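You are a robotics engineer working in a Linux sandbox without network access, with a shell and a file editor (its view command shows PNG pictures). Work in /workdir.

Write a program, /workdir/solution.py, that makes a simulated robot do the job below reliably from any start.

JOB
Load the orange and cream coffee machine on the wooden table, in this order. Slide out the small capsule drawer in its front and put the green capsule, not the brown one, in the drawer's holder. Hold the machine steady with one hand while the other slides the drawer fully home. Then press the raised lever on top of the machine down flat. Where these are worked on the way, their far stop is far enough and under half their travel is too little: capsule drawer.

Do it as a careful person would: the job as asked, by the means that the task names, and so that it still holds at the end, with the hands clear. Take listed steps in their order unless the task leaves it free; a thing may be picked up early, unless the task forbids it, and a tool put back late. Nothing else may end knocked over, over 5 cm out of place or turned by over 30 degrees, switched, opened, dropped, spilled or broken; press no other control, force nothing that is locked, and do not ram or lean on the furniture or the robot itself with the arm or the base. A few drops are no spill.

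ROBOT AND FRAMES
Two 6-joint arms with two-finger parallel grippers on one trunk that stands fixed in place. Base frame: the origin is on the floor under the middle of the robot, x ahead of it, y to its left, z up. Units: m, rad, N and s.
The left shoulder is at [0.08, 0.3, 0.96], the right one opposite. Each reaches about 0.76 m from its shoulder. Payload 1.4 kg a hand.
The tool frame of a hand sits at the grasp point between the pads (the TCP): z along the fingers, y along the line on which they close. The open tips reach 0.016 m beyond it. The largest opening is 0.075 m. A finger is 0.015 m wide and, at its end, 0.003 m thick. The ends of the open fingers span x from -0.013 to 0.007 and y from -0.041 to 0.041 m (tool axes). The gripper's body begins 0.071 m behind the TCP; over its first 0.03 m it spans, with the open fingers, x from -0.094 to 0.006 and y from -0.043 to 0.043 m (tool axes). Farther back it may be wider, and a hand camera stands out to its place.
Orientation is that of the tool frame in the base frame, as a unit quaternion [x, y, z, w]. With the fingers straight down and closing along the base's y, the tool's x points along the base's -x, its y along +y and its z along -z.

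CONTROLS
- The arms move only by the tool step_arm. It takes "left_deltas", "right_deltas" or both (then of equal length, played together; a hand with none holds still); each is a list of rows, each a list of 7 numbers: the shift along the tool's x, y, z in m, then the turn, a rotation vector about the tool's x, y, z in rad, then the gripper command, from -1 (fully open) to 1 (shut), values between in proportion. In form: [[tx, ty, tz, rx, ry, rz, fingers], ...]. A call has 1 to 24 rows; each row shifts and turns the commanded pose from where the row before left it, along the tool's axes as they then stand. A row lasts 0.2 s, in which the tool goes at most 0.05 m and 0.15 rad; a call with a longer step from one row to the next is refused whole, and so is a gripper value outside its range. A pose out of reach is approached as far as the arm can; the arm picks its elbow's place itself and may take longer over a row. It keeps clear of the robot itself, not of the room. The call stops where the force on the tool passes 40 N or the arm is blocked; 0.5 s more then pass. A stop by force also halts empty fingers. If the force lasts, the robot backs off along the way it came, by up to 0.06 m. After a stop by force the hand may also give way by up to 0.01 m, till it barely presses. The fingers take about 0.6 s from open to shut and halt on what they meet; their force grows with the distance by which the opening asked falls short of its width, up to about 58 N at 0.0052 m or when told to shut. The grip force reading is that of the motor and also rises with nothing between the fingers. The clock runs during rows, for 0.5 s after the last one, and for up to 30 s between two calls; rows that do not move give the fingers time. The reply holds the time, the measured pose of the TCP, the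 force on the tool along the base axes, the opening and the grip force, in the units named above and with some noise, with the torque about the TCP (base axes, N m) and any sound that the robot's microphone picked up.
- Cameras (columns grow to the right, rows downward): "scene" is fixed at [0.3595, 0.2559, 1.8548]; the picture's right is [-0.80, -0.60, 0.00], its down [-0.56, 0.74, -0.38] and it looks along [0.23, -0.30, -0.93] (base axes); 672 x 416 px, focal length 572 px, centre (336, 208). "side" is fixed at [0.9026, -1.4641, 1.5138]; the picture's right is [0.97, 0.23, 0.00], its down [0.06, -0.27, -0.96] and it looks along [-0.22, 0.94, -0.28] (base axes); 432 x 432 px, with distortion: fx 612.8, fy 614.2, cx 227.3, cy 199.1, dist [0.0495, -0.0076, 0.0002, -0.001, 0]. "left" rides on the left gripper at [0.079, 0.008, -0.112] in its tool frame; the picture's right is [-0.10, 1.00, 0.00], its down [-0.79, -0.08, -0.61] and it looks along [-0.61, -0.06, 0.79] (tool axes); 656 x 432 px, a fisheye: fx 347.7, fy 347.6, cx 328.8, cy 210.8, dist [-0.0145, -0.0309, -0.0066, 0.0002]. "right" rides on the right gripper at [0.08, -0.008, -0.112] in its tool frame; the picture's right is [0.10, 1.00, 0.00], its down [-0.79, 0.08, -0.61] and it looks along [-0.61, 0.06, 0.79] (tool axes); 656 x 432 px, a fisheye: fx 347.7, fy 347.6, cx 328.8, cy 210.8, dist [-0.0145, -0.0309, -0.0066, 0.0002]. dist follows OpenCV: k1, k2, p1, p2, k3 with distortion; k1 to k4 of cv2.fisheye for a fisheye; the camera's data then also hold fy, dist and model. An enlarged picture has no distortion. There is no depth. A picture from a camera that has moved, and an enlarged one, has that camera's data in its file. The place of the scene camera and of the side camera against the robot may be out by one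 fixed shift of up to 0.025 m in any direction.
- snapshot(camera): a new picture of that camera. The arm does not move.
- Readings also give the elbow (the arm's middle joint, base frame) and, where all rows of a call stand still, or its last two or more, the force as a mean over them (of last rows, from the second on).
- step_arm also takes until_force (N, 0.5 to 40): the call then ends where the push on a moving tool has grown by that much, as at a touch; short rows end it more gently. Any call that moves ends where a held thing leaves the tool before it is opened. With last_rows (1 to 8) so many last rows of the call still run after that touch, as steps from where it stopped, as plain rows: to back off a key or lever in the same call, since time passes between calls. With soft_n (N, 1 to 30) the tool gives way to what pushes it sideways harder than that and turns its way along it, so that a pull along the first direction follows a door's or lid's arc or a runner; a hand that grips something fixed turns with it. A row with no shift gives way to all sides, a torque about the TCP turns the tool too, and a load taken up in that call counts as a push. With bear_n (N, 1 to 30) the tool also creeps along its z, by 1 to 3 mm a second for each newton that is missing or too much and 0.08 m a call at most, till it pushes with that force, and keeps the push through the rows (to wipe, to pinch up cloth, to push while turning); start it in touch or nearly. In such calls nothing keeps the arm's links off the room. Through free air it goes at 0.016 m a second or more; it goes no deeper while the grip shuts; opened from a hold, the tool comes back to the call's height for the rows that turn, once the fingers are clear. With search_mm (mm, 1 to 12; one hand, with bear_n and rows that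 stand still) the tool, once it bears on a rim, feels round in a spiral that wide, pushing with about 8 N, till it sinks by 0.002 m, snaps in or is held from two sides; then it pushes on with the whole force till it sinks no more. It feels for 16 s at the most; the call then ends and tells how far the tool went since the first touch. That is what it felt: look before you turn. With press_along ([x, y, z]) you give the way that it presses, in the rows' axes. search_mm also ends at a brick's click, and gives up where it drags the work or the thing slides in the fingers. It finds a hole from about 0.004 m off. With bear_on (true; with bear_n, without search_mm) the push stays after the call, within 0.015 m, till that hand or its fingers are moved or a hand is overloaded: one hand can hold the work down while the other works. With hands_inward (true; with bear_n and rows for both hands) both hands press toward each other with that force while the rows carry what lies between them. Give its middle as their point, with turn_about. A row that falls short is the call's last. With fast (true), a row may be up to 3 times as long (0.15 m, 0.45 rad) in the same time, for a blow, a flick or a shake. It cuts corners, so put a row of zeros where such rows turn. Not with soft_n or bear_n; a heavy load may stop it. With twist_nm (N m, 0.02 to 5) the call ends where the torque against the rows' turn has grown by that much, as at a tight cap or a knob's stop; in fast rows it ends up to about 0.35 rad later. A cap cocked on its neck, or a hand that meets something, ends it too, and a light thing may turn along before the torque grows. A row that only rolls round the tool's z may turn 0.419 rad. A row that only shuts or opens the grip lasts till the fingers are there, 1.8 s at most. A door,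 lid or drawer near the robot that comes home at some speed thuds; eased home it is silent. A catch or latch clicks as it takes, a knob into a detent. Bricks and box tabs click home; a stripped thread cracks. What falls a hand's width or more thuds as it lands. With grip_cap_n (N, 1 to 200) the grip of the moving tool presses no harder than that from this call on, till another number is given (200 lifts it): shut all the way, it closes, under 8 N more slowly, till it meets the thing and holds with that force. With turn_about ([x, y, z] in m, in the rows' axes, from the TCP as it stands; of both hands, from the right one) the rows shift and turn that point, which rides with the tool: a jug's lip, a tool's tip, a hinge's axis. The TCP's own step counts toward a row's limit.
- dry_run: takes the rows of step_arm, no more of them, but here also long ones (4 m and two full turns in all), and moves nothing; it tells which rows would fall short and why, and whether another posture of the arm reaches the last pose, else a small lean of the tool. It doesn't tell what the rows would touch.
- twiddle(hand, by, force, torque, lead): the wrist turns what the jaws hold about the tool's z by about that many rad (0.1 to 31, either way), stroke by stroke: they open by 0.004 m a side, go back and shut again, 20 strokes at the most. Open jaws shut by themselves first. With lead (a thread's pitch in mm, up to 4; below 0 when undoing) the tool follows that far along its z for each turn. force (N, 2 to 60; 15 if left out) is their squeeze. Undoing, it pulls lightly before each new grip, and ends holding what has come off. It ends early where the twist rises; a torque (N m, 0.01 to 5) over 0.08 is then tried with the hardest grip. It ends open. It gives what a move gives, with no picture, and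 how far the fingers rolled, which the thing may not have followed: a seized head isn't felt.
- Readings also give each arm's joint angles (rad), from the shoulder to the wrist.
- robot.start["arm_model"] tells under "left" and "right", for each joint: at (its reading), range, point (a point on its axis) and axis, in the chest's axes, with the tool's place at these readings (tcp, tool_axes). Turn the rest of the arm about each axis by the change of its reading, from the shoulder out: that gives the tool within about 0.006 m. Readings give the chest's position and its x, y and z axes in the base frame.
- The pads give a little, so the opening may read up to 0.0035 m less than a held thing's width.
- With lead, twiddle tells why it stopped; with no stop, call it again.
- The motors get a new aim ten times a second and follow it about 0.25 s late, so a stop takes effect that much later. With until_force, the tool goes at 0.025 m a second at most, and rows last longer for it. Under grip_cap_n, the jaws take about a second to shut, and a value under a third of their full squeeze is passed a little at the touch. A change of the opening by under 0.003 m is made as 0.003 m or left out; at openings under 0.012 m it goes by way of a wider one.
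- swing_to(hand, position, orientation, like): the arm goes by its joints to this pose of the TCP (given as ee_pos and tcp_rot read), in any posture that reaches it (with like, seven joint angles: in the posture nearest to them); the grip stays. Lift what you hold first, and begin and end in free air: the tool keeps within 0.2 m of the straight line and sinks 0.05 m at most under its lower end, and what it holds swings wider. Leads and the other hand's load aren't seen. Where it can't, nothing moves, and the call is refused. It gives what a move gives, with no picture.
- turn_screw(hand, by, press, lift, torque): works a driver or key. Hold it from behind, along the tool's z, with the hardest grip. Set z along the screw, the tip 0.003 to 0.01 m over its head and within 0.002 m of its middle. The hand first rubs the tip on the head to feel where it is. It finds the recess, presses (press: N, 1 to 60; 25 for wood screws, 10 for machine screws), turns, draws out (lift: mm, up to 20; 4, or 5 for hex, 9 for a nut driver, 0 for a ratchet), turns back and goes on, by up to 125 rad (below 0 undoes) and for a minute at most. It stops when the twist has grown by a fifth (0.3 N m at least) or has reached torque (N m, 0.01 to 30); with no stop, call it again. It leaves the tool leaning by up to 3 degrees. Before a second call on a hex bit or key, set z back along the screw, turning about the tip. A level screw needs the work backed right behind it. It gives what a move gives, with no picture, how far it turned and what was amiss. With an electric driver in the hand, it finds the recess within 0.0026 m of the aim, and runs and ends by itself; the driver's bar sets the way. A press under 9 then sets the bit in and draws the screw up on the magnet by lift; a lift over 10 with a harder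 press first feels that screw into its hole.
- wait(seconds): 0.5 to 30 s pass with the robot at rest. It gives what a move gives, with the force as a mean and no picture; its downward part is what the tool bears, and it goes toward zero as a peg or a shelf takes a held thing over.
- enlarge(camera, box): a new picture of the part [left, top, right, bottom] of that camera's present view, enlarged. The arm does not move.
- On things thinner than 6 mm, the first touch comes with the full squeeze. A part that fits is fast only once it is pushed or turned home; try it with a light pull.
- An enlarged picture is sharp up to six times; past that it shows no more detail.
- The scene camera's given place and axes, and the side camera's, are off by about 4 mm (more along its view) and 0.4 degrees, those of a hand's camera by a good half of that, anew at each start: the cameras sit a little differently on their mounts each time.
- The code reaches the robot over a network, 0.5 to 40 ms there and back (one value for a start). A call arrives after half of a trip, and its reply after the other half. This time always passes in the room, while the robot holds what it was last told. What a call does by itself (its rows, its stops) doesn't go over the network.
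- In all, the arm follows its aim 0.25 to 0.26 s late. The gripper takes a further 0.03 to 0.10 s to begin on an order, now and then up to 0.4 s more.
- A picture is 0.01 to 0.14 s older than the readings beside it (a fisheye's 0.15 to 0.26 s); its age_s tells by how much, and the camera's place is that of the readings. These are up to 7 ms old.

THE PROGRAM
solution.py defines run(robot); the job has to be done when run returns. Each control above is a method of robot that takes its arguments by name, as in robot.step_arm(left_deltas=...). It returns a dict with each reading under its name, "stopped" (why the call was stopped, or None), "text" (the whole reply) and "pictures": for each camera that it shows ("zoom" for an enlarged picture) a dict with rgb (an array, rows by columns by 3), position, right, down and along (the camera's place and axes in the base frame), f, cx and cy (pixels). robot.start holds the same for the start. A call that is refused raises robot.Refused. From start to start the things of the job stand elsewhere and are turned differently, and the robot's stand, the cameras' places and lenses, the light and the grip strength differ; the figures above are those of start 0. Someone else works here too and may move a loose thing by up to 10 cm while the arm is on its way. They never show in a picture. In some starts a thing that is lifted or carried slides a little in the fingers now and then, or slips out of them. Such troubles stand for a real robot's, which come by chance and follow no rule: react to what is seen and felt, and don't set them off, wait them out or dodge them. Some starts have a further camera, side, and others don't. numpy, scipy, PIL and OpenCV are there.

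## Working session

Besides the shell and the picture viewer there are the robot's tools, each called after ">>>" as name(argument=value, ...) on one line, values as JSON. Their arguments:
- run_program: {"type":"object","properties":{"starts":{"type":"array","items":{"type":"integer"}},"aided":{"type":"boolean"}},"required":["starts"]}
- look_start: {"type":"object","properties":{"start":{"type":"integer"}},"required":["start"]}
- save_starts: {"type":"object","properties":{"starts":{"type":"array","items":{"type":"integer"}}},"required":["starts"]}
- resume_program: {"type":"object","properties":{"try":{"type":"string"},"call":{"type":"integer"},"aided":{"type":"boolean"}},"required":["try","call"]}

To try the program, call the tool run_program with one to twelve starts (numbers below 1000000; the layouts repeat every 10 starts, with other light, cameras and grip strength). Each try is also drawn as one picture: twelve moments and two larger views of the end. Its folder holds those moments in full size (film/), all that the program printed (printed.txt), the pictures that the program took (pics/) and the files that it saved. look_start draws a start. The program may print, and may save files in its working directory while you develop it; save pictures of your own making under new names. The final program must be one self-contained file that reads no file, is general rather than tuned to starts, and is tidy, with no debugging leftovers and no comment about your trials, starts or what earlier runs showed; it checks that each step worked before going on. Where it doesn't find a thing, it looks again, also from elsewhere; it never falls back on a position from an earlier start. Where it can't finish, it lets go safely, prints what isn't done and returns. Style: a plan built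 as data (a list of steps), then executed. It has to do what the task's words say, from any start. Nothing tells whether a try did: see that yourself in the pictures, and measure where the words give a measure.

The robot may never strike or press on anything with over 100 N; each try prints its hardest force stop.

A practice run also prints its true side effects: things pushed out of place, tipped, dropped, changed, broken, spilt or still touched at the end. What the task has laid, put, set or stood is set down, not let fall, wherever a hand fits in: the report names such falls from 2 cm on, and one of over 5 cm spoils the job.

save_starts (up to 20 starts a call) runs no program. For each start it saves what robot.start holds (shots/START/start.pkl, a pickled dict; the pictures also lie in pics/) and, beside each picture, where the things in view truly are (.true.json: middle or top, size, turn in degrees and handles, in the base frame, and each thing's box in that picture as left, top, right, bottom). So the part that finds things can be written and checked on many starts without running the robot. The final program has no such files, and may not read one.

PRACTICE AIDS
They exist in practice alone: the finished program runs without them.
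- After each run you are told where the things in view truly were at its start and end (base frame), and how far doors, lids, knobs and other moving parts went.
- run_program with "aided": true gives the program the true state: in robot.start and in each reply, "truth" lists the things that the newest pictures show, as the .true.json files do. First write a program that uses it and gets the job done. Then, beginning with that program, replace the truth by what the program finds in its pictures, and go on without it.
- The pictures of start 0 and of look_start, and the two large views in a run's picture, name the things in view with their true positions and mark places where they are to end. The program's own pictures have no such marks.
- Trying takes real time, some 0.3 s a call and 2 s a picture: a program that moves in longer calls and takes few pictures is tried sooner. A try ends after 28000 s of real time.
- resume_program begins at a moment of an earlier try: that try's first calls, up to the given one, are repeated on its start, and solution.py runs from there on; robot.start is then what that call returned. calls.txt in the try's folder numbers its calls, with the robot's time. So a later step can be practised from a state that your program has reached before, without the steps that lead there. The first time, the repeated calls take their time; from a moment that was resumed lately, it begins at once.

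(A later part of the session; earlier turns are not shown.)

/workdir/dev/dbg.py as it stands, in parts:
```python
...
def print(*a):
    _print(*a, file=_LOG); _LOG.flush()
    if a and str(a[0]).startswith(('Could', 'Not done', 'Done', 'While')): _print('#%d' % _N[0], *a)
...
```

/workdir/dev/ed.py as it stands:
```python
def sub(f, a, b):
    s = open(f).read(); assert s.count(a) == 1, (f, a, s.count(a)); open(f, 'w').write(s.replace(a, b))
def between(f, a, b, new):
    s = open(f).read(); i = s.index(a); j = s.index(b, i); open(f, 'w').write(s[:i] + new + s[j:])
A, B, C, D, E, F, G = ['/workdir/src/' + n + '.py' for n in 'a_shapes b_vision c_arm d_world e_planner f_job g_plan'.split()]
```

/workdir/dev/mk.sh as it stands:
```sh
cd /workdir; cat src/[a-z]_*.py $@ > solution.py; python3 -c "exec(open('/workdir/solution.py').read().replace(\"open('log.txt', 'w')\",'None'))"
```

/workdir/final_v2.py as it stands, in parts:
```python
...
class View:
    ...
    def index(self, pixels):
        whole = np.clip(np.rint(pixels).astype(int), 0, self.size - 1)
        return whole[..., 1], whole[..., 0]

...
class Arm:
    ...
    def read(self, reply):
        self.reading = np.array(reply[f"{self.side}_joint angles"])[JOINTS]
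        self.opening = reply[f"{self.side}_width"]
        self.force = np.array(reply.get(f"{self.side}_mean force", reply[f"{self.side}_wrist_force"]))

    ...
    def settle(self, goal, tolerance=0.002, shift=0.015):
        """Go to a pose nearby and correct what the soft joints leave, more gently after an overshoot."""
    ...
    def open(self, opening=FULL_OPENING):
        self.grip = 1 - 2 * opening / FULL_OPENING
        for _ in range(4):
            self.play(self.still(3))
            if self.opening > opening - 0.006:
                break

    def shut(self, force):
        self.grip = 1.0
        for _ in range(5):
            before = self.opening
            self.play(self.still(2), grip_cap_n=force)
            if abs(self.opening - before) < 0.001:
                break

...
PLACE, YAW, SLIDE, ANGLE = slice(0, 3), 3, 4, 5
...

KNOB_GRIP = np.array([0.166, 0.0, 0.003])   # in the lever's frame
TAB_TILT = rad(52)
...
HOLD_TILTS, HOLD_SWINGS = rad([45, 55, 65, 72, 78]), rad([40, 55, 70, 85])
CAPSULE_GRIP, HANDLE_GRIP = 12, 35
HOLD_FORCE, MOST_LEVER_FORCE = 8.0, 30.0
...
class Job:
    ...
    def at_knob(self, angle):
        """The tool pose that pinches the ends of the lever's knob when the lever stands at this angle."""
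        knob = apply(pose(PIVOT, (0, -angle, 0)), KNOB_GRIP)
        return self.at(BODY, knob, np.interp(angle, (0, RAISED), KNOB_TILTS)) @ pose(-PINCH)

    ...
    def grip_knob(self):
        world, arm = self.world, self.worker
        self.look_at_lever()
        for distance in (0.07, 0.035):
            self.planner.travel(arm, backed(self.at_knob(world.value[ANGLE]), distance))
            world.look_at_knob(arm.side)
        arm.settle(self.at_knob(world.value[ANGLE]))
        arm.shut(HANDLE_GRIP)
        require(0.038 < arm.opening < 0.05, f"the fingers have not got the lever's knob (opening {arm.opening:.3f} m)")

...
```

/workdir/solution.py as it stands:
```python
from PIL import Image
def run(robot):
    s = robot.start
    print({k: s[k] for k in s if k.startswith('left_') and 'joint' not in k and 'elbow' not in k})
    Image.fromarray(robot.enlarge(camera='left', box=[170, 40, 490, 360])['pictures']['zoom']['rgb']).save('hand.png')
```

>>> resume_program(try="038_start722", call=135)

```text
start 722: the program ran to its end; ended at 206 s after 1 calls; force stops 0; side effects: brewer lever is still touched; picture: runs/039_start722/film.png
truly, at the start (base frame, m): capsule drawer middle [0.488, 0.03, 0.924], slid to 0.0001 (shut 0.0, open 0.072); coffee capsule middle [0.355, -0.065, 0.764], turned -158.0 degrees; capsule holder top [0.511, 0.03, 0.924], turned -90.0 degrees; capsule coffee machine middle [0.602, 0.03, 0.871], turned -90.0 degrees; piercing lever middle [0.575, 0.03, 1.079], turned to 54.4 degrees (shut 0.0, open 55.0); coffee capsule middle [0.35, -0.24, 0.764], turned -180.0 degrees; crumb of crust middle [0.325, 0.24, 0.752], turned 180.0 degrees; napkin middle [0.327, 0.387, 0.751], its own corners [[0.47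, 0.525, 0.751], [0.21, 0.532, 0.753], [0.195, 0.266, 0.751], [0.455, 0.259, 0.752]], 100% lying open; crumb of crust middle [0.3, 0.224, 0.752], turned -113.0 degrees; crumb of crust middle [0.278, 0.244, 0.753], turned -46.0 degrees; mandarin middle [0.558, 0.27, 0.779], turned 180.0 degrees; crumb of crust middle [0.255, 0.228, 0.751], turned 22.0 degrees; fruit bowl middle [0.6, 0.27, 0.779], turned -180.0 degrees; mandarin middle [0.613, 0.242, 0.778], turned 180.0 degrees; mandarin middle [0.622, 0.299, 0.779], turned -179.0 degrees; short coffee button middle [0.51, 0.069, 0.995], slid to -0.0 (shut 0.0, open 0.002)
truly, at the end (base frame, m): capsule drawer middle [0.488, 0.03, 0.924], slid to 0.0 (shut 0.0, open 0.072); coffee capsule middle [0.507, 0.03, 0.939], turned 150.0 degrees; capsule holder top [0.512, 0.03, 0.924], turned -90.0 degrees; capsule coffee machine middle [0.602, 0.03, 0.871], turned -90.0 degrees; piercing lever middle [0.554, 0.03, 1.058], turned to 36.5 degrees (shut 0.0, open 55.0); long coffee button middle [0.51, -0.009, 0.995], slid to -0.0 (shut 0.0, open 0.002); short coffee button middle [0.51, 0.069, 0.995], slid to -0.0 (shut 0.0, open 0.002); coffee capsule middle [0.35, -0.24, 0.764], turned -180.0 degrees; coffee machine tank middle [0.723, 0.025, 0.877], turned 180.0 degrees; mandarin middle [0.613, 0.242, 0.778], turned 180.0 degrees; mandarin middle [0.558, 0.27, 0.779], turned 180.0 degrees; fruit bowl middle [0.6, 0.27, 0.779], turned -180.0 degrees; capsule coffee machine cord middle [0.748, -0.091, 0.778]; mandarin middle [0.622, 0.299, 0.779], turned -179.0 degrees
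truly, parts that move: capsule drawer slides from 0 (shut) to 72 (open) mm: 0.1 at the start, 0 to 72 on the way, 0 at the end; piercing lever turns from 0 (shut) to 55 (open) degrees: 54.4 at the start, 36.5 to 54.4 on the way, 36.5 at the end; short coffee button slides from 0 (shut) to 2 (open) mm: -0 at the start, -0 to -0 on the way, -0 at the end; long coffee button slides from 0 (shut) to 2 (open) mm: -0 at the start, -0 to -0 on the way, -0 at the end
{'left_ee_pos': [0.5099, 0.0323, 1.1138], 'left_tcp_rot': [-0.005, 0.76, -0.012, 0.649], 'left_wrist_force': [-9.4, 2.9, 1.8], 'left_torque': [-0.31, 0.15, 0.08], 'left_width': 0.041, 'left_grip_force': 31.9}
```

>>> resume_program(try="038_start722", call=136)

```text
start 722: the program ran to its end; ended at 209 s after 1 calls; force stops 0; side effects: none; picture: runs/040_start722/film.png
truly, at the start (base frame, m): capsule drawer middle [0.488, 0.03, 0.924], slid to 0.0001 (shut 0.0, open 0.072); coffee capsule middle [0.355, -0.065, 0.764], turned -158.0 degrees; capsule holder top [0.511, 0.03, 0.924], turned -90.0 degrees; capsule coffee machine middle [0.602, 0.03, 0.871], turned -90.0 degrees; piercing lever middle [0.575, 0.03, 1.079], turned to 54.4 degrees (shut 0.0, open 55.0); coffee capsule middle [0.35, -0.24, 0.764], turned -180.0 degrees; crumb of crust middle [0.325, 0.24, 0.752], turned 180.0 degrees; napkin middle [0.327, 0.387, 0.751], its own corners [[0.47, 0.525, 0.751], [0.21, 0.532, 0.753], [0.195, 0.266, 0.751], [0.455, 0.259, 0.752]], 100% lying open; crumb of crust middle [0.3, 0.224, 0.752], turned -113.0 degrees; crumb of crust middle [0.278, 0.244, 0.753], turned -46.0 degrees; mandarin middle [0.558, 0.27, 0.779], turned 180.0 degrees; crumb of crust middle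 [0.255, 0.228, 0.751], turned 22.0 degrees; fruit bowl middle [0.6, 0.27, 0.779], turned -180.0 degrees; mandarin middle [0.613, 0.242, 0.778], turned 180.0 degrees; mandarin middle [0.622, 0.299, 0.779], turned -179.0 degrees; short coffee button middle [0.51, 0.069, 0.995], slid to -0.0 (shut 0.0, open 0.002)
truly, at the end (base frame, m): capsule drawer middle [0.487, 0.035, 0.924], slid to 0.0 (shut 0.0, open 0.072); coffee capsule middle [0.506, 0.034, 0.939], turned 149.0 degrees; capsule holder top [0.511, 0.034, 0.924], turned -91.0 degrees; capsule coffee machine middle [0.601, 0.033, 0.871], turned -91.0 degrees; piercing lever middle [0.537, 0.034, 1.026], turned to 14.6 degrees (shut 0.0, open 55.0); long coffee button middle [0.508, -0.005, 0.995], slid to -0.0 (shut 0.0, open 0.002); short coffee button middle [0.51, 0.073, 0.995], slid to -0.0 (shut 0.0, open 0.002); coffee capsule middle [0.35, -0.24, 0.764], turned -180.0 degrees; coffee machine tank middle [0.722, 0.026, 0.877], turned 179.0 degrees; mandarin middle [0.613, 0.242, 0.778], turned 180.0 degrees; mandarin middle [0.558, 0.27, 0.779], turned 180.0 degrees; capsule coffee machine cord middle [0.746, -0.09, 0.778]; fruit bowl middle [0.6, 0.27, 0.779], turned -180.0 degrees; mandarin middle [0.622, 0.299, 0.779], turned -179.0 degrees; radio tuning knob middle [0.781, 0.231, 0.806], turned to 0.0 degrees (shut 0.0, open 270.0)
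truly, parts that move: capsule drawer slides from 0 (shut) to 72 (open) mm: 0.1 at the start, 0 to 0.1 on the way, 0 at the end; piercing lever turns from 0 (shut) to 55 (open) degrees: 54.4 at the start, 14.6 to 54.4 on the way, 14.6 at the end; short coffee button slides from 0 (shut) to 2 (open) mm: -0 at the start, -0 to -0 on the way, -0 at the end; long coffee button slides from 0 (shut) to 2 (open) mm: -0 at the start, -0 to -0 on the way, -0 at the end; radio tuning knob turns from 0 (shut) to 270 (open) degrees: 0 at the start, 0 to 0 on the way, 0 at the end
{'left_ee_pos': [0.4861, 0.0128, 1.0638], 'left_tcp_rot': [0.052, 0.815, -0.027, 0.577], 'left_wrist_force': [0.1, 0.5, 0.1], 'left_torque': [-0.13, -0.05, -0.02], 'left_width': 0.0, 'left_grip_force': 9.8}
```

```bash
cd /workdir && cp final_v2.py solution.py && python3 - <<'E'
import glob,re,numpy as np
rows=[]
for d in sorted(glob.glob('runs/0[1-3]*/log.txt')):
    if int(d[5:8])<18: continue
    t=open(d).read()
    if '> grip_knob' not in t: continue
    L=t[t.index('> grip_knob'):].splitlines()
    S=[(int(m[1]),[float(x) for x in m[2].split()],float(m[3])) for l in L for m in [re.search(r' n(\d+)  uvz \[(.*?)\].* w ([\d.]+)',l)] if m and .03<float(m[3])<.05]
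    if S: rows.append((max(s[0] for s in S),len(S),S[-1][1][0]-144.3,S[-1][1][2]-255.9,1e3*(S[-1][2]-S[0][2]),d[5:-8]))
import collections
for k in sorted({r[0] for r in rows}):
    x=np.array([r[1:5] for r in rows if r[0]==k]); print('max rows',k,'runs',len(x),'strokes',x[:,0].max(),'du',x[:,1].min().round(),x[:,1].max().round(),'dz',x[:,2].min().round(),x[:,2].max().round(),'dw',x[:,3].min().round(1))
mx=[]
for d in sorted(glob.glob('runs/03[38]*/calls.txt')):
    T=[float(l.split()[1]) for l in open(d)]; K=[l.split()[3] for l in open(d)]
    best=0
    for i in range(len(T)-45,len(T)-8):
        if all(k=='step_arm' for k in K[i-5:i+4]): best=max(best,np.median(np.diff(T[i-1:i+3])))
    mx.append((d[14:17],round(best,1)))
print(mx)
E
```

```text
max rows 7 runs 1 strokes 27.0 du -2.0 -2.0 dz 8.0 8.0 dw 0.0
max rows 8 runs 1 strokes 28.0 du -1.0 -1.0 dz -0.0 -0.0 dw 0.0
max rows 9 runs 27 strokes 29.0 du -4.0 3.0 dz -4.0 8.0 dw -0.3
max rows 10 runs 5 strokes 28.0 du -2.0 -2.0 dz 1.0 7.0 dw 0.0
max rows 11 runs 19 strokes 43.0 du -4.0 2.0 dz -4.0 8.0 dw 0.0
[('500', np.float64(2.7)), ('511', np.float64(2.3)), ('522', np.float64(2.4)), ('533', np.float64(2.3)), ('544', np.float64(2.7)), ('555', np.float64(2.3)), ('566', np.float64(2.3)), ('577', np.float64(2.7)), ('588', np.float64(2.8)), ('599', np.float64(2.7)), ('700', np.float64(2.7)), ('711', np.float64(2.8)), ('722', np.float64(2.7)), ('733', np.float64(2.7)), ('744', np.float64(2.3)), ('755', np.float64(2.4)), ('766', np.float64(2.3)), ('777', np.float64(2.7)), ('788', np.float64(2.8)), ('799', np.float64(2.8))]
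```

```bash
cd /workdir && python3 - <<'E'
exec(open('/workdir/dev/ed.py').read())
s=open(F).read().replace('KNOB_GRIP','KNOB_SPOT'); open(F,'w').write(s)
sub(F,'CAPSULE_GRIP, HANDLE_GRIP = 12, 35','CAPSULE_GRIP, HANDLE_GRIP, KNOB_GRIP = 12, 35, 52')
sub(F,'''        arm.settle(self.at_knob(world.value[ANGLE]))
        arm.shut(HANDLE_GRIP)''','''        arm.settle(self.at_knob(world.value[ANGLE]))
        arm.shut(KNOB_GRIP)''')
E
sh dev/mk.sh && diff final_v2.py solution.py; cp solution.py final_v3.py
```

```text
1095c1095
< KNOB_GRIP = np.array([0.166, 0.0, 0.003])   # in the lever's frame
---
> KNOB_SPOT = np.array([0.166, 0.0, 0.003])   # in the lever's frame
1099c1099
< CAPSULE_GRIP, HANDLE_GRIP = 12, 35
---
> CAPSULE_GRIP, HANDLE_GRIP, KNOB_GRIP = 12, 35, 52
1133c1133
<         knob = apply(pose(PIVOT, (0, -angle, 0)), KNOB_GRIP)
---
>         knob = apply(pose(PIVOT, (0, -angle, 0)), KNOB_SPOT)
1455c1455
<         return np.arctan2(z, x) - np.arctan2(KNOB_GRIP[2], KNOB_GRIP[0])
---
>         return np.arctan2(z, x) - np.arctan2(KNOB_SPOT[2], KNOB_SPOT[0])
1469c1469
<         arm.shut(HANDLE_GRIP)
---
>         arm.shut(KNOB_GRIP)
```

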